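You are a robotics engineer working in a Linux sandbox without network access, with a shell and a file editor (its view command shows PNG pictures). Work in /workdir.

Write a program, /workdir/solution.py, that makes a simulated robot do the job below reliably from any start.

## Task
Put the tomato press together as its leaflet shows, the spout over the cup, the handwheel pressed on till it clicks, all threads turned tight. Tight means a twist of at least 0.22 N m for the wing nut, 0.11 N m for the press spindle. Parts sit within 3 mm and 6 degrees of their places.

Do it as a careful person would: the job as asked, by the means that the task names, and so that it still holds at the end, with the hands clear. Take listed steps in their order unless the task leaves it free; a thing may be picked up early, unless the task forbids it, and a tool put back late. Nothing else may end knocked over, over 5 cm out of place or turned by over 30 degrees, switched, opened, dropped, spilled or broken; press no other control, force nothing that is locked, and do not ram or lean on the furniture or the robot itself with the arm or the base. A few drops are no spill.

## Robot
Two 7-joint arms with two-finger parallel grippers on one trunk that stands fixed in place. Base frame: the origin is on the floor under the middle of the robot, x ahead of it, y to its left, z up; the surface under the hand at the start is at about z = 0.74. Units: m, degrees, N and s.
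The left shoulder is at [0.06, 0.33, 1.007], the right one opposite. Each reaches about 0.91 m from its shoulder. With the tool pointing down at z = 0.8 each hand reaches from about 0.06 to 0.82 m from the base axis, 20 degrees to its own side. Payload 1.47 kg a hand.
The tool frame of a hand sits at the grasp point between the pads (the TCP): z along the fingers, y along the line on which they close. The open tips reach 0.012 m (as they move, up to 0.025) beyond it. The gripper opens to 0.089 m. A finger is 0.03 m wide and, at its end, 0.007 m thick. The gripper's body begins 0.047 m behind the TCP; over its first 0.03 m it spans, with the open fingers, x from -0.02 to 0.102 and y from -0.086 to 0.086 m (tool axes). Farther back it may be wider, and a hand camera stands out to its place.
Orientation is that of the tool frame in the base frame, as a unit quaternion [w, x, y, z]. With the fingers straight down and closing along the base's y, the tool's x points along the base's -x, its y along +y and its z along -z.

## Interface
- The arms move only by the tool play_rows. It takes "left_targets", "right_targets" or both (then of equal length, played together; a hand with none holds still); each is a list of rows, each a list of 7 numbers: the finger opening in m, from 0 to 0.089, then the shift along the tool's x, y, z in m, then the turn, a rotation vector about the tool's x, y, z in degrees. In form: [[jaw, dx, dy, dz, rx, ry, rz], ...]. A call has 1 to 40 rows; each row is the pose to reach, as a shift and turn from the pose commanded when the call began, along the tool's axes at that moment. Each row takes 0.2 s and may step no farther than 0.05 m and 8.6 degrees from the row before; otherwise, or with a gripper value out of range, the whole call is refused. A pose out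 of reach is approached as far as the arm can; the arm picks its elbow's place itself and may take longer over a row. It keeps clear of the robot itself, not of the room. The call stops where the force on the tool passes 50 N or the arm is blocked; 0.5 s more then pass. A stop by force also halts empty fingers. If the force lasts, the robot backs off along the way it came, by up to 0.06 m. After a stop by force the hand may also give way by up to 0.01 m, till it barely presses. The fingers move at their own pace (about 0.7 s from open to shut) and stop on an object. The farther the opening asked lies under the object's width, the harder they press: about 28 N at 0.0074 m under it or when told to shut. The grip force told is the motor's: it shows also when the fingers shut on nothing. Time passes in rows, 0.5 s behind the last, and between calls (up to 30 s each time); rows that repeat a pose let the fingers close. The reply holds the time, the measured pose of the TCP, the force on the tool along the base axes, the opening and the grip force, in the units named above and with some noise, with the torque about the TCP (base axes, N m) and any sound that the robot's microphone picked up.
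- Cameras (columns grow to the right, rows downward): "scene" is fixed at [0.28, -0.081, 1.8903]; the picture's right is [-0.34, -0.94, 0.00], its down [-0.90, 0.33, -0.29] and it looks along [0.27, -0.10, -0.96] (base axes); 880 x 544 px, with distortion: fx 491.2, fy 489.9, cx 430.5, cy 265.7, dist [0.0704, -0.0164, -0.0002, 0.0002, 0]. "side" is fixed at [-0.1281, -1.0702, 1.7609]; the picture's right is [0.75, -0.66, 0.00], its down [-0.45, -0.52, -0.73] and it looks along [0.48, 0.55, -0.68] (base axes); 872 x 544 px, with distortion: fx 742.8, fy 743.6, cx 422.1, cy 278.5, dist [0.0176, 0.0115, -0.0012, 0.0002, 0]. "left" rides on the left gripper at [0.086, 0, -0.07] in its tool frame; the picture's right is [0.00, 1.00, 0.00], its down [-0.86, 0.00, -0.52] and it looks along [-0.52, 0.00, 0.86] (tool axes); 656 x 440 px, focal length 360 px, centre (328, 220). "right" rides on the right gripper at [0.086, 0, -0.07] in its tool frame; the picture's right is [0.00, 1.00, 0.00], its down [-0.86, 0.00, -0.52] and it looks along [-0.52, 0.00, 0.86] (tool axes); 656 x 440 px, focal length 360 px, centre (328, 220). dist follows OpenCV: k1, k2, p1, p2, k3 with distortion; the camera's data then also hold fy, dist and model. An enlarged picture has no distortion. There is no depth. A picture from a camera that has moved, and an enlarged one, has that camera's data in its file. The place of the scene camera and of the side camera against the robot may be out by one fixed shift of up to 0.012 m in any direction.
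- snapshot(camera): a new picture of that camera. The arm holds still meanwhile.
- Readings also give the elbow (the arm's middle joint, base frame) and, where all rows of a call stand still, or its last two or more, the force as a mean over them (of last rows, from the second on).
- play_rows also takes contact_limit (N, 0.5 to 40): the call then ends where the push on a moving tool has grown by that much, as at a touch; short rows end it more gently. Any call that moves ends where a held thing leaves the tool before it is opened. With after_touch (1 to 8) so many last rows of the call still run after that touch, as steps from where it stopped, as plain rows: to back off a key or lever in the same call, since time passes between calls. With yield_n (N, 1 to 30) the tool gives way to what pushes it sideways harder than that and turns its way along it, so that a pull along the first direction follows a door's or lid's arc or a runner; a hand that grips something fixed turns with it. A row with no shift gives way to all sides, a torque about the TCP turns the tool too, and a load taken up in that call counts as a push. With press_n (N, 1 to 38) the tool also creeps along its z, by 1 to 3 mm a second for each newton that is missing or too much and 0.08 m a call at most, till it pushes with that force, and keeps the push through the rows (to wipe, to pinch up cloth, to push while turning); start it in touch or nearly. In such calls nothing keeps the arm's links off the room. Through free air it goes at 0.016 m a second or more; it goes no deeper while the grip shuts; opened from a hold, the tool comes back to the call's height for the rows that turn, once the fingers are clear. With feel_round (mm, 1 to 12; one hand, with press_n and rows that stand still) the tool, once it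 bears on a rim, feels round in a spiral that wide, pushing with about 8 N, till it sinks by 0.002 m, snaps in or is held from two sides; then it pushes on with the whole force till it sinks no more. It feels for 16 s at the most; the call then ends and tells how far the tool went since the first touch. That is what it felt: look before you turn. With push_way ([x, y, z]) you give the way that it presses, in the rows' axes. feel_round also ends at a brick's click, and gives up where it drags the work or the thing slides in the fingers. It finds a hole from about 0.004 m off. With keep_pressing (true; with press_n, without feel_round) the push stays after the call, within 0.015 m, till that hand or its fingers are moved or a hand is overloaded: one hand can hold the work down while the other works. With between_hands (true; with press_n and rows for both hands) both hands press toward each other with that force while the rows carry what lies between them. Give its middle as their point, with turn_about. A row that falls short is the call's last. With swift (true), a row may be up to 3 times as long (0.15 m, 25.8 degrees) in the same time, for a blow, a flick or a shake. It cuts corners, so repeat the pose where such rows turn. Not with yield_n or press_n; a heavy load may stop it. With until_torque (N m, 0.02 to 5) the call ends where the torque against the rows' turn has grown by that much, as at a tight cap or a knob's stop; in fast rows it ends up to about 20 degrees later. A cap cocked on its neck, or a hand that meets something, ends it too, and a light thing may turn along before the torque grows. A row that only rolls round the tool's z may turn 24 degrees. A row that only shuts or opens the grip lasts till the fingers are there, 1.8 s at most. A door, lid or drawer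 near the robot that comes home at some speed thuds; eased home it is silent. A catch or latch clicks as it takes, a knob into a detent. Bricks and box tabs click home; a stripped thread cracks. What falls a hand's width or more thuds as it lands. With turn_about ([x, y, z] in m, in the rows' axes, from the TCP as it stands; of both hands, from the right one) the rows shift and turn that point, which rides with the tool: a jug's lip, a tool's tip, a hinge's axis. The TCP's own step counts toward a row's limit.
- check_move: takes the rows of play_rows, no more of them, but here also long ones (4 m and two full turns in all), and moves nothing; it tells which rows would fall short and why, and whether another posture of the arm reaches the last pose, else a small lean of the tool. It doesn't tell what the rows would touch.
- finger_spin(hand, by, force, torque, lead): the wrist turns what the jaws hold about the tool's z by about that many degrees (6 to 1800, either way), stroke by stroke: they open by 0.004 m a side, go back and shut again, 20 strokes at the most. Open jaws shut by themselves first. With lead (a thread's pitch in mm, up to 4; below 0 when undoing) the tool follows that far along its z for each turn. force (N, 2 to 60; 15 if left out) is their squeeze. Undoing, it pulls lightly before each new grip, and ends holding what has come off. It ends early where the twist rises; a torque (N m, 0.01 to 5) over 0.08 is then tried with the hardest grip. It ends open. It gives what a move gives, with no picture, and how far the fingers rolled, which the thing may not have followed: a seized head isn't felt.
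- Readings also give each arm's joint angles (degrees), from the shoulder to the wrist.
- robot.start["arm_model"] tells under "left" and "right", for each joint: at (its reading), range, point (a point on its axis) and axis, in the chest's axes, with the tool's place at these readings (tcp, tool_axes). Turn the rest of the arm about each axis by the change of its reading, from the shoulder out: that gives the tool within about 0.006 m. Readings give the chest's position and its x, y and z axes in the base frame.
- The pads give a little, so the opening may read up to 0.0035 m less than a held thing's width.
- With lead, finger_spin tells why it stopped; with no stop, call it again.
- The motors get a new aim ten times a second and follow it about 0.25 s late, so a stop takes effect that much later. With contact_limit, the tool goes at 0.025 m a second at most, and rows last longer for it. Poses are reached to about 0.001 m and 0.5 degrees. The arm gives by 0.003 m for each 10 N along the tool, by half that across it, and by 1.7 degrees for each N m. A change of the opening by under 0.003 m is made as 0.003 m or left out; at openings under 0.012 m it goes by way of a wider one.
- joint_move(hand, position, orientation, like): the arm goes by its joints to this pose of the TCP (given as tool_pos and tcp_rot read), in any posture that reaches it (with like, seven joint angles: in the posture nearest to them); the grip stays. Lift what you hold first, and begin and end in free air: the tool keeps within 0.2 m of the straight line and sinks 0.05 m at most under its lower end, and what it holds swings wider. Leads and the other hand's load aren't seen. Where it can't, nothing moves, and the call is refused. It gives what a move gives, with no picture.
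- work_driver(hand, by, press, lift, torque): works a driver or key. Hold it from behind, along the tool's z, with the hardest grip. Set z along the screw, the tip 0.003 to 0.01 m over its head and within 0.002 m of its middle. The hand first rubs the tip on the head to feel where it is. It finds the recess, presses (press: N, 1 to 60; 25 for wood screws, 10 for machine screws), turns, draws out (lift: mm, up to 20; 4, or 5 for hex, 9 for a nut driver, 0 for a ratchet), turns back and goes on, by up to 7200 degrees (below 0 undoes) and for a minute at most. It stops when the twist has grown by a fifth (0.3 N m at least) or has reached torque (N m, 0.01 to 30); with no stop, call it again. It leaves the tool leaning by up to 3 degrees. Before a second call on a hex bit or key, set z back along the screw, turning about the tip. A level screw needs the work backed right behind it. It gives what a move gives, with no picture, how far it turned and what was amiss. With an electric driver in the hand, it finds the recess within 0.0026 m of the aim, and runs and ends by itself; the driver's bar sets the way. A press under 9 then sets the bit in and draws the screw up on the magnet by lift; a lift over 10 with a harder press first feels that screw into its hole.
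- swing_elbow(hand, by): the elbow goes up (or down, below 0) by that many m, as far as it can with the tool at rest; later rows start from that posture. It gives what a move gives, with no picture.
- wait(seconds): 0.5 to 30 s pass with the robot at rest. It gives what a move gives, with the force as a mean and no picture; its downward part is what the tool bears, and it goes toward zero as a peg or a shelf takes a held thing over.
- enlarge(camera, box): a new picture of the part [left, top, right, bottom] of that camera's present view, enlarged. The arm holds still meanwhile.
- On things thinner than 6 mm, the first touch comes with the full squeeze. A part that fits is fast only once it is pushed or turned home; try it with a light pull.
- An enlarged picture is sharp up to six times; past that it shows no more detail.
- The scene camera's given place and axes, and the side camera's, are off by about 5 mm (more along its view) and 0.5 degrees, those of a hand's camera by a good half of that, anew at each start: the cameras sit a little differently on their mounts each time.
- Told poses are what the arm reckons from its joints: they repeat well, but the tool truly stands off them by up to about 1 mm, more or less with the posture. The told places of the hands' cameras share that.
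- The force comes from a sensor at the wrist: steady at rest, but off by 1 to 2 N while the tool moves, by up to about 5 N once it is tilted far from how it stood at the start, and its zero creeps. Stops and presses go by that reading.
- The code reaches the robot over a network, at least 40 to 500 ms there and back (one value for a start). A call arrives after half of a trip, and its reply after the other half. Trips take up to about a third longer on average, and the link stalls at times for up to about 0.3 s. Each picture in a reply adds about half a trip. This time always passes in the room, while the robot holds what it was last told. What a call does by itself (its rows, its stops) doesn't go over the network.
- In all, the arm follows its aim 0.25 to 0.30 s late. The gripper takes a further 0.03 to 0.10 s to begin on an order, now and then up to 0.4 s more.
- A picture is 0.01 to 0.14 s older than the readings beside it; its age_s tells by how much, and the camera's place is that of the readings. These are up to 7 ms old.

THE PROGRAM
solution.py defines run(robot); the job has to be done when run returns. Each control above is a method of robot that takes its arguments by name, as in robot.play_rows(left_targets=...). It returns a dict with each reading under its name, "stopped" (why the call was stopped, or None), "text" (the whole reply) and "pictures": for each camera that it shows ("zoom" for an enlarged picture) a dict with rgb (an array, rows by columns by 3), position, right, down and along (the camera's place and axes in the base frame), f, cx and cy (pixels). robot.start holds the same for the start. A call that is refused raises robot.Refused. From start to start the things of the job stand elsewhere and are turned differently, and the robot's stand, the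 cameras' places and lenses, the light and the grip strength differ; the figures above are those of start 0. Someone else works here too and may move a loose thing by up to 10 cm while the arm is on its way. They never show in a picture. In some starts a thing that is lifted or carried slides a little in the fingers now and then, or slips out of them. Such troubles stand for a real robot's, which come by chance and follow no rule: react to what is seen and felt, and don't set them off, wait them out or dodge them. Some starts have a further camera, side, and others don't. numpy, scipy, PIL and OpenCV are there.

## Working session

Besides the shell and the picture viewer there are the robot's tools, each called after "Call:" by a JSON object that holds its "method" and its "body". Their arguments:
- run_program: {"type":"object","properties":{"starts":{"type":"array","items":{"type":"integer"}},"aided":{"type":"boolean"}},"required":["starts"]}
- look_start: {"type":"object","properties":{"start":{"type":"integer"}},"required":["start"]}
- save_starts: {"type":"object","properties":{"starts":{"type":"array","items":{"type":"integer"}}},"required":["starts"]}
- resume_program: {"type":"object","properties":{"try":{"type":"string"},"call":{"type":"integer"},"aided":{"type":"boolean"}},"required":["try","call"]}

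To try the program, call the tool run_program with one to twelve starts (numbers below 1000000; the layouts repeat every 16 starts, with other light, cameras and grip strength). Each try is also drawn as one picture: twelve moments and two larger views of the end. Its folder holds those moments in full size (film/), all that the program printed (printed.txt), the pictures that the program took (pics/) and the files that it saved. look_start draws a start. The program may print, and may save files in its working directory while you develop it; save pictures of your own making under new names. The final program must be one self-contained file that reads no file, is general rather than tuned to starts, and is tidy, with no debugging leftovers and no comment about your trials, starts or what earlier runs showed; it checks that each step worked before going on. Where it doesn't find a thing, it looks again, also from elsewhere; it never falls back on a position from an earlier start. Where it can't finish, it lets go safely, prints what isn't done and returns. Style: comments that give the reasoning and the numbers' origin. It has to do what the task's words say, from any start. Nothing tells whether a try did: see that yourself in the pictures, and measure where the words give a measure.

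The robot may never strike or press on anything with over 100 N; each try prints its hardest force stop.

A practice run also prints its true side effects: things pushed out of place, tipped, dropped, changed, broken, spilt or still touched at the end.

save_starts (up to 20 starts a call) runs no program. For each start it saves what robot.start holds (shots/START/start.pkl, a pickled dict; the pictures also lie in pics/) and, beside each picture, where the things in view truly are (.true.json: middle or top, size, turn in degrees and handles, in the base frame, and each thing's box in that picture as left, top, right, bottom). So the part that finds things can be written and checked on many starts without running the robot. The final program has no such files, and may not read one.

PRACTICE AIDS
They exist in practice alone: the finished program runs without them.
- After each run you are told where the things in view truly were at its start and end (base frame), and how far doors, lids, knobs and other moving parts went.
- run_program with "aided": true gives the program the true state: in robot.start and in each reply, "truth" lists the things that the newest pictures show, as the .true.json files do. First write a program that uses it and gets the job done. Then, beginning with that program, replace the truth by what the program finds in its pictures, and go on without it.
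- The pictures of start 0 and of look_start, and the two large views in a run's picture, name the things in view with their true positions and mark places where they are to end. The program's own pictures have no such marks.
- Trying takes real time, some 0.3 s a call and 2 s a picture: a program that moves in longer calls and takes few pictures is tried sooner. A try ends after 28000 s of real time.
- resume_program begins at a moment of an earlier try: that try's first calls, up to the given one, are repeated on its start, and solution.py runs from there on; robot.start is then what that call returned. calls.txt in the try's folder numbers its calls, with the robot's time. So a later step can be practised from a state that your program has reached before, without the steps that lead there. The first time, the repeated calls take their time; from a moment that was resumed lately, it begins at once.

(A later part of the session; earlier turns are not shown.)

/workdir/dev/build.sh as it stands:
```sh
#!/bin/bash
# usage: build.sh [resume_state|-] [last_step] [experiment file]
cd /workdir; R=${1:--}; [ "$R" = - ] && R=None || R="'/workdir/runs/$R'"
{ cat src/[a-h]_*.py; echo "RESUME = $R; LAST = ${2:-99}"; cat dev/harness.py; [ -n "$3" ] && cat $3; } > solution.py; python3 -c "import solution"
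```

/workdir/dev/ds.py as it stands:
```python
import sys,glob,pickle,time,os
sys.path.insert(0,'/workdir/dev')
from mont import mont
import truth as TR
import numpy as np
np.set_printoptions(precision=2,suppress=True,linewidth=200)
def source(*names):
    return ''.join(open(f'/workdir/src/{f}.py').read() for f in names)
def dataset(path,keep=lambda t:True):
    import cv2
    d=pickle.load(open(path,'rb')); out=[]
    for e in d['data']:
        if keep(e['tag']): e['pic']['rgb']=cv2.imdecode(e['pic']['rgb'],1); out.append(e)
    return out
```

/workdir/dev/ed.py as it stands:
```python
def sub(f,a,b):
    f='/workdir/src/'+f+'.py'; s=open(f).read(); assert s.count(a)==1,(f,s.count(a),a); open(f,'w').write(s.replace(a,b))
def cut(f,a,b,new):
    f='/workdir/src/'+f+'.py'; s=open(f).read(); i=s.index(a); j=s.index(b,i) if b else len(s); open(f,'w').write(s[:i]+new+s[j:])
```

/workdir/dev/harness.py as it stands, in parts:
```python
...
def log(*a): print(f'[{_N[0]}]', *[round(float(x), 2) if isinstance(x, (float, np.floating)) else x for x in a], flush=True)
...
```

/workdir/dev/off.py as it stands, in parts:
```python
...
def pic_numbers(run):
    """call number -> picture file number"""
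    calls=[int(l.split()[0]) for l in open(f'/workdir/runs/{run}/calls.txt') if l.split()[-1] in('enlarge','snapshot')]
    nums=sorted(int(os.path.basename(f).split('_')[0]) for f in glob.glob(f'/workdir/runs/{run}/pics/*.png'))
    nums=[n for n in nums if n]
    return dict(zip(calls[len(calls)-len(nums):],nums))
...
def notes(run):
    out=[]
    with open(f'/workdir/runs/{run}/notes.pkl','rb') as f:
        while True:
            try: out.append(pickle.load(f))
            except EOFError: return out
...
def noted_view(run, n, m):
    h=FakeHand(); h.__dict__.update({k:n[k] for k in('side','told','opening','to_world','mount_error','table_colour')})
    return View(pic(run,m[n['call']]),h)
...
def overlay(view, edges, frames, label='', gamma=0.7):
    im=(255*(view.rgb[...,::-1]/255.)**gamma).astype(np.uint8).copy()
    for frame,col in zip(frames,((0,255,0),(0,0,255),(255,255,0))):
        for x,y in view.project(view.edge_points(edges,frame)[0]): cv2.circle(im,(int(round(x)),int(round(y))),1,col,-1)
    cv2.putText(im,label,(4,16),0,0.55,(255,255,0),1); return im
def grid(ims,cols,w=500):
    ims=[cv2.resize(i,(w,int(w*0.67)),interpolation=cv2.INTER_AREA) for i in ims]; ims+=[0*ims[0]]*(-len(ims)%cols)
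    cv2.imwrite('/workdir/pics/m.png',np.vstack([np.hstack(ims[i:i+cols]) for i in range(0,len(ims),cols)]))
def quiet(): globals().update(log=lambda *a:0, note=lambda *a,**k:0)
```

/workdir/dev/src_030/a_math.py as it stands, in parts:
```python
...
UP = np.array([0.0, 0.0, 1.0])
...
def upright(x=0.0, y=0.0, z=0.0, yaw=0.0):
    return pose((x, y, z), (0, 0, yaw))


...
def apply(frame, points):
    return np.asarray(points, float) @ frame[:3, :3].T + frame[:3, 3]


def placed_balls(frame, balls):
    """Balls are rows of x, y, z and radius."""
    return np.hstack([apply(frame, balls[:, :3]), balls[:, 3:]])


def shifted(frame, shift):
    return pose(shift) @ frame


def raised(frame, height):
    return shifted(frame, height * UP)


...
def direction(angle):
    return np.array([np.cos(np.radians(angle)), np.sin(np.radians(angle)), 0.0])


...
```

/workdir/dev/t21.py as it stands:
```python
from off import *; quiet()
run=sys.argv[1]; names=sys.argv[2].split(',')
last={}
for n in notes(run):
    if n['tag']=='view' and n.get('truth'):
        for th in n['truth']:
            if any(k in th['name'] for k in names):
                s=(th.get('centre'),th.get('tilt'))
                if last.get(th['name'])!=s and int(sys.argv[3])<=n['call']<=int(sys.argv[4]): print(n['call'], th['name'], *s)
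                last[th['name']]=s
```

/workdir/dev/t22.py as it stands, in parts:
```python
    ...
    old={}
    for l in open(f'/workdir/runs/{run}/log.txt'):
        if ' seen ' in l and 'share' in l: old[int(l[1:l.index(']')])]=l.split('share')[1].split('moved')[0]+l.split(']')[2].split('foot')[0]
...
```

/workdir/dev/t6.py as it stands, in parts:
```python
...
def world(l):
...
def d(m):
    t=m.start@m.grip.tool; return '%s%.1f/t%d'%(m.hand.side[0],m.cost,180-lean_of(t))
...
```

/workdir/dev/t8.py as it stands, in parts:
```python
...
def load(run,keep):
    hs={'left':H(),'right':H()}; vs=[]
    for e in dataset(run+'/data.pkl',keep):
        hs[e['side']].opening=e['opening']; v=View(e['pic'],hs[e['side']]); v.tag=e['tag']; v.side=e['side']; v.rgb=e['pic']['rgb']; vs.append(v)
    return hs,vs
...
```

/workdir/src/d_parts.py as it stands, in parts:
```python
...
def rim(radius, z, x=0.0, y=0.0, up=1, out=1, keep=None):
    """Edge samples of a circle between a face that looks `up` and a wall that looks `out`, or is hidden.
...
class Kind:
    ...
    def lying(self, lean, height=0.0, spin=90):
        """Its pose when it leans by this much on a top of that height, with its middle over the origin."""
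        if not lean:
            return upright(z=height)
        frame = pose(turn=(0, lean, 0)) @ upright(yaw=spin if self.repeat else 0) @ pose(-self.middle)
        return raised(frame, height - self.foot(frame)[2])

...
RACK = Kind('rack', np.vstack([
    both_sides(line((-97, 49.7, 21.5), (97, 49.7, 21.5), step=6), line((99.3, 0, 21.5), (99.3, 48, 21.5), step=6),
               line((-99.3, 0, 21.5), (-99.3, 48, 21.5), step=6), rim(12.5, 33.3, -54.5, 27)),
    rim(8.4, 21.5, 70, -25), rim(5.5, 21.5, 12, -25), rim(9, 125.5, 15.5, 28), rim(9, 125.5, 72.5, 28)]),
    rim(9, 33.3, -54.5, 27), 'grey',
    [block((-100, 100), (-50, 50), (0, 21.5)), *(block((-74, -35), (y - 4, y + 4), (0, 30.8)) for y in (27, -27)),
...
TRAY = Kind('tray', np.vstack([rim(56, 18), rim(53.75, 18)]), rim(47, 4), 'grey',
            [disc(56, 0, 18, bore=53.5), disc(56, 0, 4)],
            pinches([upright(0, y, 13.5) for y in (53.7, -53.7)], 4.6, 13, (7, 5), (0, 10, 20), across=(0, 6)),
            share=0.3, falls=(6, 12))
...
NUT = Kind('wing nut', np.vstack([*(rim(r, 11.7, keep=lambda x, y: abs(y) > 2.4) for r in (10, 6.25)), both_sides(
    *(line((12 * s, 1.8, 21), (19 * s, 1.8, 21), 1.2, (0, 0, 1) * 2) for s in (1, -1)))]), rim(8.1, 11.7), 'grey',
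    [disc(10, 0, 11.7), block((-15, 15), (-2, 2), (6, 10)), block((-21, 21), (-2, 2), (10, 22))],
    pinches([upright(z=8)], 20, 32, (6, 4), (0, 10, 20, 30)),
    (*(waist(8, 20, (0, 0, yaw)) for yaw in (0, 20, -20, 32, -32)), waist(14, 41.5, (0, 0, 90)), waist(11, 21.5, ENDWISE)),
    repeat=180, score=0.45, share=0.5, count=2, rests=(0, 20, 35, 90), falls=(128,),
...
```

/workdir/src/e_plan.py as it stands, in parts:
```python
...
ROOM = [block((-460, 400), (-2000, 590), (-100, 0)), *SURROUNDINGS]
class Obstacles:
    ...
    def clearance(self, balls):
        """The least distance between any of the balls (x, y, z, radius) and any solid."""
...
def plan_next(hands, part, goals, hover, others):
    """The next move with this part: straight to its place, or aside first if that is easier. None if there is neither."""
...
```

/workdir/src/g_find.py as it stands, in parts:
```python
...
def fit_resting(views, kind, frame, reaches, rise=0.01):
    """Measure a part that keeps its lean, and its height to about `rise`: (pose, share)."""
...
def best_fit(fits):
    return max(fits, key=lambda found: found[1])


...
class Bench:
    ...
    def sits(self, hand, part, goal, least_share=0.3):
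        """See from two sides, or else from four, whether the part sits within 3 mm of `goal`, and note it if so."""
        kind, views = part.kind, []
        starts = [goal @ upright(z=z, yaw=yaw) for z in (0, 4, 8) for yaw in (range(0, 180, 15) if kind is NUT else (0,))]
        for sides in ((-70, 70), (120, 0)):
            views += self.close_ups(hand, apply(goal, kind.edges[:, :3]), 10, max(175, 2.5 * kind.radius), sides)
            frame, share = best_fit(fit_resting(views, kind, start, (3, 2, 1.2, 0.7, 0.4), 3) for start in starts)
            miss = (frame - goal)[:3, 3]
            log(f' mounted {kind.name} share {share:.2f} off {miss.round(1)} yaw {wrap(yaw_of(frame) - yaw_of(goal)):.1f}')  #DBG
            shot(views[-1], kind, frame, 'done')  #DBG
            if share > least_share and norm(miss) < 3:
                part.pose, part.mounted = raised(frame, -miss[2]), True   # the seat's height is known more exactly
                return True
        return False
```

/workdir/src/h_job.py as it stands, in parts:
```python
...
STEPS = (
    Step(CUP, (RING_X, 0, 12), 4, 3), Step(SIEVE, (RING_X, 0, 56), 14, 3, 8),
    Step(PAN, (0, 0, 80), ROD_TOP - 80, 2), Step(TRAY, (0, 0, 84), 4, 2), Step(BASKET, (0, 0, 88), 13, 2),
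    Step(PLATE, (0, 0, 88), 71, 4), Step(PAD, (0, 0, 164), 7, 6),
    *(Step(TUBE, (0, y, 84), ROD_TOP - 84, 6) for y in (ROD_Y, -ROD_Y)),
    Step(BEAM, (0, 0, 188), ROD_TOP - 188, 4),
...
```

```bash
cd /workdir/dev; cat > t27.py <<'E'
from off import *; quiet()
import re
floor=rim(52.5,4); floor[:,6:9]=floor[:,9:12]=-floor[:,9:12]
E0=TRAY.edges.copy(); ims=[]
for run in sorted(os.path.basename(r) for r in glob.glob('/workdir/runs/033_*')):
  m=pic_numbers(run); vs=[n for n in notes(run) if n['tag']=='view']
  call=[int(l[1:l.index(']')]) for l in open(f'/workdir/runs/{run}/log.txt') if 'mounted tray' in l][0]
  ns=[n for n in vs if n['call']<=call][-2:]; V=[noted_view(run,n,m) for n in ns]; goal=upright(0,0,84); out=[]
  for E in (E0,np.vstack([E0,floor])):
    TRAY.edges=E
    for starts,reach in (([goal@upright(z=z) for z in (0,4,8)],(3,2,1.2,0.7,0.4)),([goal@upright(z=z) for z in (0,4,8)]+[shifted(goal,1.5*direction(a)) for a in (0,120,240)],(1.5,1.2,0.7,0.4))):
        f,s=best_fit(fit_resting(V,TRAY,st,reach,3) for st in starts); out.append(f'{s:.2f} {(f-goal)[:3,3].round(1)}')
  print(run[4:],*out,sep=' | ')
  if '100' in run or '103' in run: ims+=[overlay(v,E,[f],gamma=2) for v in V]
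grid(ims,2,600)
E
python3 t27.py
```

```text
start100 | 0.42 [0.7 1.1 2.7] | 0.42 [-0.9  1.6 -0.1] | 0.39 [0.9 1.2 2.5] | 0.37 [-0.8  1.6 -0.1]
start101 | 0.62 [0.2 1.1 0.2] | 0.62 [0.2 1.1 0.2] | 0.59 [0.2 1.  0.4] | 0.59 [0.2 1.1 0.3]
start102 | 0.78 [-0.4 -1.6  0.3] | 0.78 [-0.4 -1.6  0.3] | 0.76 [-0.4 -1.6  0.3] | 0.82 [-0.6 -1.4  0.3]
start103 | 0.42 [-0.1 -0.8  1.8] | 0.79 [-1.4 -1.8  0. ] | 0.74 [-1.3 -1.8  0.1] | 0.74 [-1.3 -1.8  0.1]
start105 | 0.84 [ 0.1 -1.1  0.4] | 0.86 [ 0.1 -1.2  0.4] | 0.73 [ 0.2 -1.1  0.4] | 0.73 [ 0.2 -1.1  0.4]
start109 | 0.86 [ 0.8 -0.1  0.2] | 0.86 [ 0.8 -0.1  0.2] | 0.81 [ 0.8 -0.1  0.3] | 0.81 [ 0.8 -0.1  0.3]
start96 | 0.93 [ 0.   1.1 -0.5] | 0.93 [ 0.   1.1 -0.5] | 0.88 [-0.   1.1 -0.5] | 0.88 [-0.   1.1 -0.5]
start97 | 0.71 [ 1.1  0.7 -0.1] | 0.78 [ 1.   0.6 -0.1] | 0.72 [ 1.1  0.7 -0.1] | 0.74 [ 1.1  0.7 -0.1]
start98 | 0.74 [ 0.2 -0.1  0.7] | 0.74 [ 0.2 -0.1  0.7] | 0.70 [ 0.2 -0.1  0.7] | 0.70 [ 0.2 -0.1  0.7]
start99 | 0.77 [-0.5  1.2 -0. ] | 0.78 [-0.5  1.2 -0.1] | 0.76 [-0.6  1.2 -0.1] | 0.76 [-0.6  1.2 -0.1]
```

```bash
cd /workdir/dev; for s in 103 100 102; do echo $s; python3 t21.py 033_start$s tray,basket,pan,plate,cup 200 480 | tail -7;  grep -E 'gripped.*4.6|down.*entry 4.0' -A1 ../runs/033_start$s/log.txt | grep -v 'start \|^--' | tail -6 | cut -c1-120; done; cd ..; python3 - <<'E'
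import json,glob
for s in (7,4,6):
    t=json.load(open(glob.glob(f'shots/{s}/pics/*scene*.true.json')[0]))
    t=t if isinstance(t,list) else t.get('things',t)
    print(s,[(x['name'],x.get('centre')) for x in t if 'base' in x['name'] or 'press' in x['name']][:3])
E
```

```text
103
305 press basket [0.568, -0.185, 0.811] 1
309 press basket [0.671, 0.015, 0.902] 0
318 drain tray [0.669, 0.014, 0.833] 0
318 press basket [0.67, 0.015, 0.864] 0
348 pressing plate [0.766, -0.182, 0.817] 0
351 pressing plate [0.67, 0.015, 0.966] 0
361 pressing plate [0.67, 0.015, 0.869] 0
[134]   down -> [-0.1 -0.2  0.3] entry 4.0 F [ 0.  -0.2  0.7] stopped in row 10 (left hand): the force on the tool chang
[137]   travel left [-102.   17.  163.] lack 0 miss [-0.3 -0.1 -0.5] slack 116 elbow 504/507 armroom 185 q [ 13  28  22 
[253]   gripped 4.8 (want 4.6) miss [-0.1 -0.   0.2] force [ 0.4 -0.2  0.6]
[264]   down -> [ 0.5 -0.8  0. ] entry 4.0 F [0.1 0.  0.5] stopped in row 9 (left hand): the force on the tool changed b
[267]   travel left [  2.  18. 193.] lack 0 miss [ 0.4  0.4 -0.4] slack 20 elbow 418/422 armroom 186 q [ 17  50  18  51 
100
405 press basket [0.619, -0.234, 0.903] 0
411 press basket [0.619, -0.234, 0.878] 0
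418 drain tray [0.62, -0.233, 0.833] 0
418 press basket [0.62, -0.234, 0.864] 0
447 pressing plate [0.669, -0.42, 0.816] 1
450 pressing plate [0.62, -0.235, 0.966] 0
460 pressing plate [0.62, -0.235, 0.869] 0
[134]   travel right [-115.   15.  163.] lack 0 miss [0.2 0.2 0.1] slack 241 elbow 558/558 armroom 191 q [ 11   2   3 12
[295]   gripped 4.4 (want 4.6) miss [-0.4  0.   0.6] force [ 0.5  0.2 -0.6]
[347]   gripped 4.8 (want 4.6) miss [ 0.2 -0.  -0. ] force [ 0.2  0.  -0.6]
[358]   down -> [0.4 0.4 4.1] entry 4.0 F [0.4 0.  0.8] stopped in row 5 (right hand): the force on the tool changed by 
[362]   down -> [ 0.1 -0.1  0.5] entry 4.0 F [ 0.2 -0.7  0.8] stopped in row 6 (right hand): the force on the tool chang
[366]   travel right [ -9.  15. 193.] lack 0 miss [ 0.2 -0.2  0.3] slack 133 elbow 525/527 armroom 192 q [-3 20 17 98 -6
102
365 press basket [0.67, 0.015, 0.901] 0
374 juice pan [0.657, 0.014, 0.831] 0
374 press basket [0.67, 0.014, 0.864] 0
402 pressing plate [0.585, -0.181, 0.816] 0
405 pressing plate [0.67, 0.015, 0.966] 0
415 pressing plate [0.67, 0.015, 0.869] 0
457 juice pan [0.656, 0.014, 0.831] 0
[195]   down -> [-0.5  0.2  0.3] entry 4.0 F [0.2 0.2 0.8] stopped in row 9 (left hand): the force on the tool changed b
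[198]   travel left [-102.   17.  163.] lack 0 miss [-0.2 -0.2  0.3] slack 116 elbow 504/507 armroom 187 q [ 12  28  23 
[309]   gripped 4.8 (want 4.6) miss [-0.2  0.   0.1] force [ 1.4 -0.8 -0.6]
[320]   down -> [ 0.3  0.3 -0. ] entry 4.0 F [0.4 0.  1.1] stopped in row 9 (left hand): the force on the tool changed b
[323]   travel left [  2.  18. 193.] lack 0 miss [-0.1  0.  -0.5] slack 19 elbow 415/421 armroom 186 q [ 14  51  25  50 
7 [('press basket', [0.568, -0.186, 0.776]), ('pressing plate', [0.766, -0.182, 0.781]), ('press spindle', [0.433, -0.308, 0.753])]
4 [('press basket', [0.369, -0.254, 0.776]), ('pressing plate', [0.669, -0.42, 0.781]), ('press spindle', [0.36, -0.493, 0.753])]
6 [('press basket', [0.397, -0.108, 0.776]), ('pressing plate', [0.585, -0.181, 0.781]), ('press spindle', [0.738, -0.174, 0.753])]
```

```bash
cd /workdir/dev; cat > p.py <<'E'
from ed import *
sub('g_find', """        starts = [goal @ upright(z=z, yaw=yaw) for z in (0, 4, 8) for yaw in (range(0, 180, 15) if kind is NUT else (0,))]
""", """        shifts = (0 * UP, 4 * UP, 8 * UP, *(1.5 * direction(angle) for angle in (0, 120, 240)))
        starts = [goal @ upright(*shift, yaw) for shift in shifts for yaw in (range(0, 180, 15) if kind is NUT else (0,))]
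""")
sub('g_find', "fit_resting(views, kind, start, (3, 2, 1.2, 0.7, 0.4), 3) for start in starts", "fit_resting(views, kind, start, (2, 1.5, 1, 0.7, 0.4), 3) for start in starts")
E
python3 p.py; cat mc.py | head -50
```

```text
"""Planner Monte Carlo for fallen parts. usage: mc.py seed n name:lean ..."""
import sys; args=sys.argv[1:]; sys.argv=sys.argv[:1]
from t6 import *
rng=np.random.default_rng(int(args[0]))
for spec in args[2:]:
    name,lean=spec.split(':')[:2]; spin=float((spec.split(':')+[90])[2]); lean=float(lean); ok=0; out=[]; t0=time.time()
    for n in range(int(args[1])):
        l=int(rng.integers(16)); hs,P=world(l)
        for s in STEPS:
            p=[p for p in P if p.kind is s.kind and not p.mounted][0]
            if s.kind.name.startswith(name): break
            p.pose=upright(*s.place); p.mounted=True
        k=s.kind; oth=[q for q in P if q is not p]; ob=Obstacles(oth,ROOM[1:]); home=p.pose[:2,3].copy()
        while True:
            xy=home*rng.uniform(0.2,1)+rng.normal(0,70,2)
            p.pose=upright(*xy,0,rng.uniform(0,360))@k.lying(lean,0,spin)
            if ob.clearance(placed_balls(p.pose,k.outline))>1 and xy[0]<250: break
        room=ob.clearance(placed_balls(p.pose,k.outline)); at=p.middle[:2].round()
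        gs=[raised(upright(*s.place),s.drop)@upright(yaw=a) for a in (range(0,180,15) if k is NUT else [0])]; o=''
        for _ in range(4):
            m=plan_next(hs,p,gs,s.entry-s.drop+10,oth); o+=d(m) if m else 'NONE'
            if not m or not m.aside: break
            o+='>'; p.pose=m.goal
        good=bool(m) and not m.aside; ok+=good
        if not good: out.append(f'L{l}{at.astype(int)}r{room:.0f}:{o}')
    print(spec,f'{ok}/{args[1]} {time.time()-t0:.0f}s',' '.join(out),flush=True)
```

```bash
cd /workdir/dev; cat > t28.py <<'E'
import sys; args=sys.argv[1:]; sys.argv=sys.argv[:1]
from t6 import *
rng=np.random.default_rng(1)
for name,lean,z in (('washer',0,204),('wing',0,204),('wing',90,204),('washer',0,21.5),('washer',0,10),('wing',0,10),('wing',0,21.5)):
  out=[]
  for l in (0,1,3,10,12):
    for rep in range(2):
        hs,P=world(l)
        for s in STEPS:
            p=[p for p in P if p.kind is s.kind and not p.mounted][0]
            if s.kind.name.startswith(name): break
            p.pose=upright(*s.place); p.mounted=True
        k=s.kind; oth=[q for q in P if q is not p]; ob=Obstacles(oth,ROOM[1:]); rack=[q for q in P if q.kind is RACK][0]
        while True:
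            xy=(rng.uniform(-8,8),rng.uniform(-75,75)) if z==204 else apply(rack.pose,(rng.uniform(-90,90),rng.uniform(-40,40),0))[:2] if z==21.5 else (rng.uniform(-130,50),rng.uniform(-110,110))
            p.pose=upright(*xy,0,rng.uniform(0,360))@k.lying(lean,z)
            if ob.clearance(placed_balls(p.pose,k.outline))>-0.1 and ob.clearance(np.array([(*xy,z,0)]))<0.5: break
        gs=[raised(upright(*s.place),s.drop)@upright(yaw=a) for a in (range(0,180,15) if k is NUT else [0])]; o=''; at=np.round(xy).astype(int)
        for _ in range(4):
            m=plan_next(hs,p,gs,s.entry-s.drop+10,oth); o+=d(m) if m else 'NONE'
            if not m or not m.aside: break
            o+='>'; p.pose=m.goal
        out.append(f'L{l}{at}{o}')
  print(name,lean,z,' '.join(out),flush=True)
E
python3 t28.py
```

```text
washer 0 204 L0[ 0 68]r3.4/t0 L0[  7 -28]r3.4/t0 L1[  5 -14]l5.3/t12 L1[-8 38]l3.4/t0 L3[-3 43]r5.3/t12 L3[ -1 -55]r4.2/t9 L10[ -5 -36]r5.7/t12 L10[-4 -2]l5.4/t12 L12[ 7 34]l3.4/t0 L12[ -4 -51]l3.4/t0
wing 0 204 L0[  0 -58]r1.9/t0 L0[ 4 17]r1.1/t0 L1[-7  4]l2.0/t9 L1[-7 21]l1.7/t0 L3[  1 -36]r2.1/t9 L3[0 2]r2.1/t9 L10[-6 48]r2.6/t9 L10[  5 -46]r2.9/t9 L12[ -5 -63]l2.1/t0 L12[ 6 56]l1.7/t0
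wing 90 204 L0[ -4 -74]r6.6/t61>r0.2/t0 L0[ 4 50]r4.7/t30>r0.2/t0 L1[-5 21]r5.0/t45>l0.1/t0 L1[  7 -52]r7.3/t55>l0.1/t0 L3[  6 -12]l7.5/t61>l0.9/t9 L3[-8 26]r11.2/t0>l2.7/t0>l0.9/t9 L10[ 5 58]l5.7/t45>l0.2/t0 L10[-4 40]l4.7/t45>l0.2/t0 L12[  5 -66]r14.8/t14>r11.2/t15>l1.9/t0>l0.0/t0 L12[ -5 -19]l6.0/t54>l0.0/t0
washer 0 21.5 L0[ -39 -365]r3.4/t0 L0[-162 -358]r3.4/t0 L1[ -93 -319]r6.6/t23 L1[  18 -323]r6.3/t23 L3[  10 -337]r5.4/t12 L3[ -85 -340]r5.3/t12 L10[ -21 -405]r5.7/t12 L10[ -75 -404]r5.7/t12 L12[ -81 -337]l6.3/t23 L12[ -48 -336]l6.3/t23
washer 0 10 L0[45 60]NONE L0[-42 -63]NONE L1[-39  63]NONE L1[ 22 -83]NONE L3[-41 104]NONE L3[  33 -106]NONE L10[ 50 -52]NONE L10[-21  67]NONE L12[-65  57]NONE L12[-60  64]NONE
wing 0 10 L0[-78  62]r8.7/t54>r0.2/t0 L0[-27 -75]NONE L1[42 65]NONE L1[-78 -89]l1.5/t0 L3[-53  41]NONE L3[43 56]NONE L10[15 63]NONE L10[-18 -55]NONE L12[-64 -97]l3.7/t30 L12[-95 -56]NONE
wing 0 21.5 L0[ -70 -341]r1.8/t0 L0[   1 -338]r1.1/t0 L1[ -82 -331]r4.9/t30 L1[  -1 -334]r1.5/t0>l0.1/t0 L3[   2 -383]r2.1/t9 L3[   1 -313]r2.2/t0>l0.9/t9 L10[-165 -361]r3.0/t15>l0.2/t0 L10[ -83 -382]r2.7/t9 L12[-127 -345]r2.9/t0>l0.0/t0 L12[ -97 -378]l3.5/t20
```

```bash
cd /workdir; cp -r src dev/src_035; dev/build.sh
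```

```text
(no output)
```

Call:
{"method": "run_program", "body": {"starts": [112,113,114,115,116,117,118,119,120,121]}}

```text
start 112: the program ran to its end; ended at 2413 s after 1196 calls; force stops 0; side effects: none; picture: runs/035_start112/film.png
truly, at the start (base frame, m): juice cup middle [0.377, -0.172, 0.77], turned -100.0 degrees; seed sieve middle [0.334, -0.008, 0.75], turned 148.0 degrees; juice pan middle [0.668, 0.023, 0.751], turned -88.0 degrees; drain tray middle [0.533, 0.236, 0.749], turned 77.0 degrees; press basket middle [0.52, -0.435, 0.776], turned -90.0 degrees; pressing plate middle [0.637, -0.428, 0.781], turned -88.0 degrees; thrust pad middle [0.423, -0.369, 0.749], turned -40.0 degrees; spacer tube middle [0.561, -0.547, 0.814], turned -90.0 degrees; washer middle [0.491, -0.547, 0.772], turned -90.0 degrees; spacer tube middle [0.618, -0.547, 0.814], turned -90.0 degrees; washer middle [0.491, -0.601, 0.772], turned -90.0 degrees; crossbeam middle [0.731, -0.235, 0.748], turned -86.0 degrees; wing nut middle [0.901, -0.425, 0.751], turned 175.0 degrees; wing nut middle [0.866, -0.474, 0.751], turned 166.0 degrees; press spindle middle [0.512, -0.721, 0.753], turned -140.0 degrees; handwheel middle [0.759, -0.462, 0.754], turned -101.0 degrees
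truly, at the end (base frame, m): juice cup middle [0.513, -0.235, 0.782], turned -110.0 degrees; seed sieve middle [0.513, -0.235, 0.806], turned 88.0 degrees; juice pan middle [0.606, -0.236, 0.831], turned -90.0 degrees; drain tray middle [0.619, -0.236, 0.833], turned 49.0 degrees; press basket middle [0.619, -0.235, 0.864], turned -52.0 degrees; pressing plate middle [0.62, -0.235, 0.869], turned -63.0 degrees; thrust pad middle [0.621, -0.235, 0.913], turned -37.0 degrees; spacer tube middle [0.62, -0.329, 0.876], turned -73.0 degrees; washer middle [0.62, -0.142, 0.945], turned -55.0 degrees; spacer tube middle [0.62, -0.141, 0.876], turned -59.0 degrees; washer middle [0.619, -0.329, 0.945], turned -74.0 degrees; crossbeam middle [0.62, -0.235, 0.936], turned -90.0 degrees; wing nut middle [0.62, -0.141, 0.957], turned -132.0 degrees; wing nut middle [0.619, -0.329, 0.957], turned -116.0 degrees; press spindle middle [0.62, -0.235, 0.957], turned 127.0 degrees; handwheel middle [0.62, -0.235, 0.992], turned -76.0 degrees

start 113: the program ran to its end; ended at 2407 s after 1211 calls; force stops 0; side effects: none; picture: runs/035_start113/film.png
truly, at the start (base frame, m): juice cup middle [0.408, 0.094, 0.77], turned -50.0 degrees; seed sieve middle [0.513, 0.343, 0.75], turned -124.0 degrees; juice pan middle [0.669, 0.264, 0.751], turned -89.0 degrees; drain tray middle [0.709, 0.49, 0.749], turned 25.0 degrees; press basket middle [0.564, -0.186, 0.776], turned 10.0 degrees; pressing plate middle [0.697, -0.19, 0.781], turned -80.0 degrees; thrust pad middle [0.712, -0.423, 0.749], turned -118.0 degrees; spacer tube middle [0.662, -0.294, 0.814], turned -93.0 degrees; washer middle [0.592, -0.291, 0.772], turned -93.0 degrees; spacer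 tube middle [0.719, -0.298, 0.814], turned -93.0 degrees; washer middle [0.589, -0.345, 0.772], turned -93.0 degrees; crossbeam middle [0.759, 0.005, 0.748], turned 91.0 degrees; wing nut middle [0.444, -0.26, 0.751], turned 19.0 degrees; wing nut middle [0.912, -0.193, 0.751], turned -151.0 degrees; press spindle middle [0.583, -0.455, 0.753], turned -79.0 degrees; handwheel middle [0.814, -0.199, 0.754], turned -91.0 degrees
truly, at the end (base frame, m): juice cup middle [0.563, 0.015, 0.782], turned -49.0 degrees; seed sieve middle [0.564, 0.015, 0.806], turned -132.0 degrees; juice pan middle [0.658, 0.016, 0.831], turned -90.0 degrees; drain tray middle [0.671, 0.016, 0.833], turned -18.0 degrees; press basket middle [0.67, 0.015, 0.864], turned 53.0 degrees; pressing plate middle [0.671, 0.015, 0.869], turned -69.0 degrees; thrust pad middle [0.671, 0.014, 0.913], turned -126.0 degrees; spacer tube middle [0.669, 0.11, 0.876], turned -25.0 degrees; washer middle [0.669, 0.109, 0.945], turned -29.0 degrees; spacer tube middle [0.67, -0.078, 0.876], turned -92.0 degrees; washer middle [0.669, -0.079, 0.945], turned -85.0 degrees; crossbeam middle [0.67, 0.014, 0.936], turned 90.0 degrees; wing nut middle [0.67, -0.079, 0.957], turned 52.0 degrees; wing nut middle [0.67, 0.109, 0.957], turned -177.0 degrees; press spindle middle [0.67, 0.014, 0.957], turned 175.0 degrees; handwheel middle [0.67, 0.014, 0.992], turned -72.0 degrees

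start 114: the program ran to its end; ended at 2067 s after 1063 calls; force stops 0; side effects: none; picture: runs/035_start114/film.png
truly, at the start (base frame, m): juice cup middle [0.384, -0.234, 0.77], turned -32.0 degrees; seed sieve middle [0.456, 0.059, 0.75], turned -142.0 degrees; juice pan middle [0.609, 0.039, 0.751], turned -86.0 degrees; drain tray middle [0.477, 0.261, 0.749], turned 94.0 degrees; press basket middle [0.526, -0.433, 0.776], turned -90.0 degrees; pressing plate middle [0.643, -0.436, 0.781], turned -89.0 degrees; thrust pad middle [0.407, -0.506, 0.749], turned 10.0 degrees; spacer tube middle [0.608, -0.558, 0.814], turned -80.0 degrees; washer middle [0.539, -0.57, 0.772], turned -80.0 degrees; spacer tube middle [0.664, -0.549, 0.814], turned -80.0 degrees; washer middle [0.548, -0.624, 0.772], turned -80.0 degrees; crossbeam middle [0.744, -0.281, 0.748], turned -94.0 degrees; wing nut middle [0.769, -0.457, 0.751], turned 72.0 degrees; wing nut middle [0.415, -0.597, 0.751], turned 177.0 degrees; press spindle middle [0.362, -0.334, 0.753], turned 104.0 degrees; handwheel middle [0.905, -0.504, 0.754], turned 138.0 degrees
truly, at the end (base frame, m): juice cup middle [0.513, -0.234, 0.782], turned -36.0 degrees; seed sieve middle [0.514, -0.235, 0.806], turned -154.0 degrees; juice pan middle [0.608, -0.236, 0.831], turned -90.0 degrees; drain tray middle [0.62, -0.236, 0.833], turned 97.0 degrees; press basket middle [0.62, -0.235, 0.864], turned -51.0 degrees; pressing plate middle [0.621, -0.235, 0.869], turned -70.0 degrees; thrust pad middle [0.621, -0.235, 0.913], turned 41.0 degrees; spacer tube middle [0.62, -0.33, 0.876], turned -57.0 degrees; washer middle [0.62, -0.141, 0.945], turned -54.0 degrees; spacer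 tube middle [0.62, -0.141, 0.876], turned -49.0 degrees; washer middle [0.619, -0.329, 0.945], turned -72.0 degrees; crossbeam middle [0.62, -0.235, 0.936], turned -90.0 degrees; wing nut middle [0.62, -0.141, 0.957], turned 50.0 degrees; wing nut middle [0.62, -0.329, 0.957], turned -144.0 degrees; press spindle middle [0.62, -0.235, 0.957], turned -139.0 degrees; handwheel middle [0.62, -0.235, 0.992], turned 136.0 degrees

start 115: the program ran to its end; ended at 2459 s after 1252 calls; force stops 0; side effects: none; picture: runs/035_start115/film.png
truly, at the start (base frame, m): juice cup middle [0.449, -0.041, 0.77], turned -151.0 degrees; seed sieve middle [0.472, 0.054, 0.75], turned -93.0 degrees; juice pan middle [0.713, 0.177, 0.751], turned -89.0 degrees; drain tray middle [0.651, 0.387, 0.749], turned -57.0 degrees; press basket middle [0.423, -0.273, 0.776], turned -168.0 degrees; pressing plate middle [0.778, -0.296, 0.781], turned -88.0 degrees; thrust pad middle [0.608, -0.351, 0.749], turned 37.0 degrees; spacer tube middle [0.628, -0.406, 0.814], turned -92.0 degrees; washer middle [0.558, -0.404, 0.772], turned -92.0 degrees; spacer tube middle [0.685, -0.407, 0.814], turned -92.0 degrees; washer middle [0.556, -0.458, 0.772], turned -92.0 degrees; crossbeam middle [0.791, -0.067, 0.748], turned -85.0 degrees; wing nut middle [0.665, -0.292, 0.751], turned 105.0 degrees; wing nut middle [0.653, -0.567, 0.751], turned -116.0 degrees; press spindle middle [0.786, -0.481, 0.753], turned -160.0 degrees; handwheel middle [0.86, -0.435, 0.754], turned 21.0 degrees
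truly, at the end (base frame, m): juice cup middle [0.564, -0.085, 0.782], turned -158.0 degrees; seed sieve middle [0.564, -0.085, 0.806], turned -93.0 degrees; juice pan middle [0.657, -0.086, 0.831], turned -90.0 degrees; drain tray middle [0.669, -0.086, 0.833], turned -83.0 degrees; press basket middle [0.67, -0.085, 0.864], turned -150.0 degrees; pressing plate middle [0.669, -0.085, 0.869], turned -75.0 degrees; thrust pad middle [0.669, -0.084, 0.913], turned 89.0 degrees; spacer tube middle [0.671, 0.009, 0.876], turned -80.0 degrees; washer middle [0.671, 0.009, 0.945], turned -79.0 degrees; spacer tube middle [0.67, -0.179, 0.876], turned -68.0 degrees; washer middle [0.669, -0.179, 0.945], turned -59.0 degrees; crossbeam middle [0.669, -0.085, 0.936], turned -90.0 degrees; wing nut middle [0.67, 0.009, 0.957], turned -112.0 degrees; wing nut middle [0.669, -0.179, 0.957], turned -135.0 degrees; press spindle middle [0.669, -0.085, 0.957], turned -130.0 degrees; handwheel middle [0.669, -0.085, 0.992], turned 40.0 degrees

start 116: the program ran to its end; ended at 2873 s after 1251 calls; force stops 0; side effects: none; picture: runs/035_start116/film.png
truly, at the start (base frame, m): juice cup middle [0.423, -0.065, 0.77], turned 63.0 degrees; seed sieve middle [0.363, 0.07, 0.75], turned -51.0 degrees; juice pan middle [0.648, 0.053, 0.751], turned -81.0 degrees; drain tray middle [0.623, 0.253, 0.749], turned -174.0 degrees; press basket middle [0.369, -0.254, 0.776], turned -165.0 degrees; pressing plate middle [0.669, -0.42, 0.781], turned -93.0 degrees; thrust pad middle [0.547, -0.448, 0.749], turned 166.0 degrees; spacer tube middle [0.606, -0.531, 0.814], turned -91.0 degrees; washer middle [0.536, -0.53, 0.772], turned -91.0 degrees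; spacer tube middle [0.663, -0.532, 0.814], turned -91.0 degrees; washer middle [0.535, -0.584, 0.772], turned -91.0 degrees; crossbeam middle [0.731, -0.24, 0.748], turned -102.0 degrees; wing nut middle [0.311, -0.557, 0.751], turned 59.0 degrees; wing nut middle [0.755, -0.503, 0.751], turned 21.0 degrees; press spindle middle [0.36, -0.493, 0.753], turned 149.0 degrees; handwheel middle [0.899, -0.367, 0.754], turned 125.0 degrees
truly, at the end (base frame, m): juice cup middle [0.515, -0.235, 0.782], turned 35.0 degrees; seed sieve middle [0.515, -0.236, 0.806], turned -119.0 degrees; juice pan middle [0.606, -0.234, 0.831], turned -90.0 degrees; drain tray middle [0.617, -0.234, 0.833], turned -114.0 degrees; press basket middle [0.616, -0.234, 0.864], turned -161.0 degrees; pressing plate middle [0.616, -0.234, 0.869], turned -70.0 degrees; thrust pad middle [0.616, -0.234, 0.913], turned -145.0 degrees; spacer tube middle [0.619, -0.141, 0.876], turned -60.0 degrees; washer middle [0.62, -0.141, 0.945], turned -57.0 degrees; spacer tube middle [0.62, -0.329, 0.876], turned -78.0 degrees; washer middle [0.621, -0.329, 0.945], turned -77.0 degrees; crossbeam middle [0.62, -0.236, 0.936], turned 90.0 degrees; wing nut middle [0.62, -0.329, 0.957], turned -143.0 degrees; wing nut middle [0.62, -0.141, 0.957], turned 30.0 degrees; press spindle middle [0.62, -0.236, 0.957], turned -162.0 degrees; handwheel middle [0.62, -0.236, 0.992], turned 150.0 degrees

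start 117: the program ran to its end; ended at 2323 s after 1128 calls; force stops 0; side effects: none; picture: runs/035_start117/film.png
truly, at the start (base frame, m): juice cup middle [0.436, 0.227, 0.77], turned 62.0 degrees; seed sieve middle [0.454, 0.085, 0.75], turned -71.0 degrees; juice pan middle [0.685, 0.277, 0.751], turned -84.0 degrees; drain tray middle [0.629, 0.494, 0.749], turned -102.0 degrees; press basket middle [0.42, -0.196, 0.776], turned -156.0 degrees; pressing plate middle [0.676, -0.18, 0.781], turned -104.0 degrees; thrust pad middle [0.695, -0.453, 0.749], turned 27.0 degrees; spacer tube middle [0.654, -0.299, 0.814], turned -90.0 degrees; washer middle [0.584, -0.299, 0.772], turned -90.0 degrees; spacer tube middle [0.711, -0.3, 0.814], turned -90.0 degrees; washer middle [0.583, -0.353, 0.772], turned -90.0 degrees; crossbeam middle [0.793, 0.017, 0.748], turned -90.0 degrees; wing nut middle [0.761, -0.427, 0.751], turned -53.0 degrees; wing nut middle [0.815, -0.331, 0.751], turned 143.0 degrees; press spindle middle [0.498, -0.347, 0.753], turned 24.0 degrees; handwheel middle [0.88, -0.133, 0.754], turned -86.0 degrees
truly, at the end (base frame, m): juice cup middle [0.564, 0.015, 0.782], turned 38.0 degrees; seed sieve middle [0.563, 0.015, 0.806], turned -83.0 degrees; juice pan middle [0.657, 0.014, 0.831], turned -90.0 degrees; drain tray middle [0.67, 0.014, 0.833], turned -137.0 degrees; press basket middle [0.669, 0.014, 0.864], turned -135.0 degrees; pressing plate middle [0.67, 0.015, 0.869], turned -94.0 degrees; thrust pad middle [0.67, 0.015, 0.913], turned 66.0 degrees; spacer tube middle [0.671, 0.109, 0.876], turned -26.0 degrees; washer middle [0.67, 0.109, 0.945], turned 147.0 degrees; spacer tube middle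 [0.669, -0.079, 0.876], turned -71.0 degrees; washer middle [0.669, -0.079, 0.945], turned -81.0 degrees; crossbeam middle [0.67, 0.014, 0.936], turned -90.0 degrees; wing nut middle [0.67, -0.079, 0.957], turned 52.0 degrees; wing nut middle [0.67, 0.109, 0.957], turned -135.0 degrees; press spindle middle [0.67, 0.014, 0.957], turned -106.0 degrees; handwheel middle [0.67, 0.014, 0.992], turned -119.0 degrees

start 118: the program ran to its end; ended at 2584 s after 1234 calls; force stops 0; side effects: none; picture: runs/035_start118/film.png
truly, at the start (base frame, m): juice cup middle [0.402, 0.071, 0.77], turned 27.0 degrees; seed sieve middle [0.431, 0.228, 0.75], turned -98.0 degrees; juice pan middle [0.68, 0.28, 0.751], turned 1.0 degrees; drain tray middle [0.412, 0.476, 0.749], turned 142.0 degrees; press basket middle [0.397, -0.108, 0.776], turned 61.0 degrees; pressing plate middle [0.585, -0.181, 0.781], turned -83.0 degrees; thrust pad middle [0.676, -0.445, 0.749], turned 161.0 degrees; spacer tube middle [0.64, -0.306, 0.814], turned -84.0 degrees; washer middle [0.571, -0.313, 0.772], turned -84.0 degrees; spacer tube middle [0.697, -0.3, 0.814], turned -84.0 degrees; washer middle [0.576, -0.367, 0.772], turned -84.0 degrees; crossbeam middle [0.784, 0.057, 0.748], turned -88.0 degrees; wing nut middle [0.354, -0.226, 0.751], turned -48.0 degrees; wing nut middle [0.484, -0.227, 0.751], turned 91.0 degrees; press spindle middle [0.738, -0.174, 0.753], turned 77.0 degrees; handwheel middle [0.902, -0.221, 0.754], turned 19.0 degrees
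truly, at the end (base frame, m): juice cup middle [0.564, 0.016, 0.782], turned 7.0 degrees; seed sieve middle [0.564, 0.017, 0.806], turned -120.0 degrees; juice pan middle [0.657, 0.014, 0.831], turned -90.0 degrees; drain tray middle [0.669, 0.015, 0.833], turned 97.0 degrees; press basket middle [0.67, 0.015, 0.864], turned 80.0 degrees; pressing plate middle [0.67, 0.016, 0.869], turned -73.0 degrees; thrust pad middle [0.67, 0.016, 0.913], turned -146.0 degrees; spacer tube middle [0.67, -0.079, 0.876], turned -68.0 degrees; washer middle [0.67, 0.11, 0.945], turned 90.0 degrees; spacer tube middle [0.669, 0.11, 0.876], turned -102.0 degrees; washer middle [0.67, -0.078, 0.945], turned -68.0 degrees; crossbeam middle [0.67, 0.015, 0.936], turned -90.0 degrees; wing nut middle [0.67, -0.079, 0.957], turned 34.0 degrees; wing nut middle [0.67, 0.109, 0.957], turned -160.0 degrees; press spindle middle [0.67, 0.015, 0.957], turned 175.0 degrees; handwheel middle [0.67, 0.015, 0.992], turned 20.0 degrees

start 119: the program ran to its end; ended at 2669 s after 1141 calls; force stops 0; side effects: none; picture: runs/035_start119/film.png
truly, at the start (base frame, m): juice cup middle [0.51, 0.262, 0.77], turned -22.0 degrees; seed sieve middle [0.731, 0.444, 0.75], turned 144.0 degrees; juice pan middle [0.733, 0.266, 0.751], turned -86.0 degrees; drain tray middle [0.486, 0.47, 0.749], turned -180.0 degrees; press basket middle [0.568, -0.186, 0.776], turned -97.0 degrees; pressing plate middle [0.766, -0.183, 0.781], turned -98.0 degrees; thrust pad middle [0.724, -0.454, 0.749], turned -57.0 degrees; spacer tube middle [0.647, -0.306, 0.814], turned -83.0 degrees; washer middle [0.578, -0.314, 0.772], turned -83.0 degrees; spacer tube middle [0.704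, -0.299, 0.814], turned -83.0 degrees; washer middle [0.584, -0.368, 0.772], turned -83.0 degrees; crossbeam middle [0.809, 0.02, 0.748], turned -90.0 degrees; wing nut middle [0.663, -0.181, 0.751], turned -52.0 degrees; wing nut middle [0.619, -0.459, 0.751], turned -92.0 degrees; press spindle middle [0.433, -0.308, 0.753], turned 179.0 degrees; handwheel middle [0.871, -0.337, 0.754], turned 166.0 degrees
truly, at the end (base frame, m): juice cup middle [0.564, 0.015, 0.782], turned -39.0 degrees; seed sieve middle [0.563, 0.015, 0.806], turned 98.0 degrees; juice pan middle [0.657, 0.014, 0.831], turned -90.0 degrees; drain tray middle [0.67, 0.014, 0.833], turned 138.0 degrees; press basket middle [0.67, 0.014, 0.864], turned -54.0 degrees; pressing plate middle [0.671, 0.015, 0.869], turned -76.0 degrees; thrust pad middle [0.67, 0.014, 0.913], turned -52.0 degrees; spacer tube middle [0.67, -0.08, 0.876], turned -71.0 degrees; washer middle [0.67, 0.108, 0.945], turned 85.0 degrees; spacer tube middle [0.671, 0.109, 0.876], turned -12.0 degrees; washer middle [0.669, -0.079, 0.945], turned -60.0 degrees; crossbeam middle [0.67, 0.014, 0.936], turned -91.0 degrees; wing nut middle [0.67, 0.109, 0.957], turned -137.0 degrees; wing nut middle [0.67, -0.079, 0.957], turned 52.0 degrees; press spindle middle [0.67, 0.014, 0.957], turned -87.0 degrees; handwheel middle [0.67, 0.014, 0.992], turned -162.0 degrees

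start 120: the program ran to its end; ended at 2160 s after 1093 calls; force stops 0; side effects: none; picture: runs/035_start120/film.png
truly, at the start (base frame, m): juice cup middle [0.368, -0.227, 0.77], turned 40.0 degrees; seed sieve middle [0.445, -0.027, 0.75], turned -160.0 degrees; juice pan middle [0.652, 0.027, 0.751], turned -90.0 degrees; drain tray middle [0.494, 0.229, 0.749], turned 131.0 degrees; press basket middle [0.4, -0.414, 0.776], turned 94.0 degrees; pressing plate middle [0.706, -0.481, 0.781], turned -92.0 degrees; thrust pad middle [0.617, -0.705, 0.749], turned 57.0 degrees; spacer tube middle [0.55, -0.573, 0.814], turned -90.0 degrees; washer middle [0.48, -0.573, 0.772], turned -90.0 degrees; spacer tube middle [0.607, -0.573, 0.814], turned -90.0 degrees; washer middle [0.48, -0.627, 0.772], turned -90.0 degrees; crossbeam middle [0.74, -0.211, 0.748], turned -80.0 degrees; wing nut middle [0.684, -0.612, 0.751], turned -124.0 degrees; wing nut middle [0.38, -0.672, 0.751], turned -89.0 degrees; press spindle middle [0.784, -0.612, 0.753], turned -11.0 degrees; handwheel middle [0.901, -0.461, 0.754], turned -134.0 degrees
truly, at the end (base frame, m): juice cup middle [0.514, -0.236, 0.782], turned 30.0 degrees; seed sieve middle [0.515, -0.236, 0.806], turned -166.0 degrees; juice pan middle [0.606, -0.234, 0.831], turned -90.0 degrees; drain tray middle [0.619, -0.234, 0.833], turned 86.0 degrees; press basket middle [0.619, -0.235, 0.864], turned 129.0 degrees; pressing plate middle [0.62, -0.235, 0.869], turned -62.0 degrees; thrust pad middle [0.619, -0.235, 0.913], turned 126.0 degrees; spacer tube middle [0.62, -0.329, 0.876], turned -66.0 degrees; washer middle [0.62, -0.14, 0.945], turned -54.0 degrees; spacer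 tube middle [0.62, -0.141, 0.876], turned -48.0 degrees; washer middle [0.62, -0.329, 0.945], turned -80.0 degrees; crossbeam middle [0.62, -0.235, 0.936], turned -90.0 degrees; wing nut middle [0.62, -0.141, 0.957], turned -130.0 degrees; wing nut middle [0.62, -0.329, 0.957], turned 34.0 degrees; press spindle middle [0.62, -0.235, 0.957], turned -55.0 degrees; handwheel middle [0.62, -0.235, 0.992], turned -153.0 degrees

start 121: the program ran to its end; ended at 2321 s after 1112 calls; force stops 0; side effects: none; picture: runs/035_start121/film.png
truly, at the start (base frame, m): juice cup middle [0.476, 0.04, 0.77], turned -82.0 degrees; seed sieve middle [0.634, 0.378, 0.75], turned -175.0 degrees; juice pan middle [0.712, 0.165, 0.751], turned -92.0 degrees; drain tray middle [0.488, 0.264, 0.749], turned -95.0 degrees; press basket middle [0.566, -0.282, 0.776], turned -86.0 degrees; pressing plate middle [0.714, -0.29, 0.781], turned -63.0 degrees; thrust pad middle [0.479, -0.296, 0.749], turned -12.0 degrees; spacer tube middle [0.623, -0.406, 0.814], turned -86.0 degrees; washer middle [0.553, -0.411, 0.772], turned -86.0 degrees; spacer tube middle [0.68, -0.401, 0.814], turned -86.0 degrees; washer middle [0.557, -0.465, 0.772], turned -86.0 degrees; crossbeam middle [0.761, -0.097, 0.748], turned -92.0 degrees; wing nut middle [0.677, -0.545, 0.751], turned -16.0 degrees; wing nut middle [0.519, -0.525, 0.751], turned 174.0 degrees; press spindle middle [0.351, -0.339, 0.753], turned 23.0 degrees; handwheel middle [0.852, -0.468, 0.754], turned 37.0 degrees
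truly, at the end (base frame, m): juice cup middle [0.564, -0.085, 0.782], turned -98.0 degrees; seed sieve middle [0.564, -0.085, 0.806], turned 121.0 degrees; juice pan middle [0.657, -0.084, 0.831], turned -90.0 degrees; drain tray middle [0.67, -0.084, 0.833], turned -163.0 degrees; press basket middle [0.67, -0.085, 0.864], turned -66.0 degrees; pressing plate middle [0.67, -0.085, 0.869], turned -50.0 degrees; thrust pad middle [0.67, -0.085, 0.913], turned 20.0 degrees; spacer tube middle [0.67, -0.179, 0.876], turned -59.0 degrees; washer middle [0.67, 0.009, 0.945], turned -79.0 degrees; spacer tube middle [0.67, 0.009, 0.876], turned -55.0 degrees; washer middle [0.669, -0.179, 0.945], turned -59.0 degrees; crossbeam middle [0.67, -0.086, 0.936], turned -90.0 degrees; wing nut middle [0.67, -0.179, 0.957], turned 52.0 degrees; wing nut middle [0.67, 0.009, 0.957], turned -114.0 degrees; press spindle middle [0.67, -0.086, 0.957], turned -84.0 degrees; handwheel middle [0.67, -0.086, 0.992], turned 55.0 degrees
```

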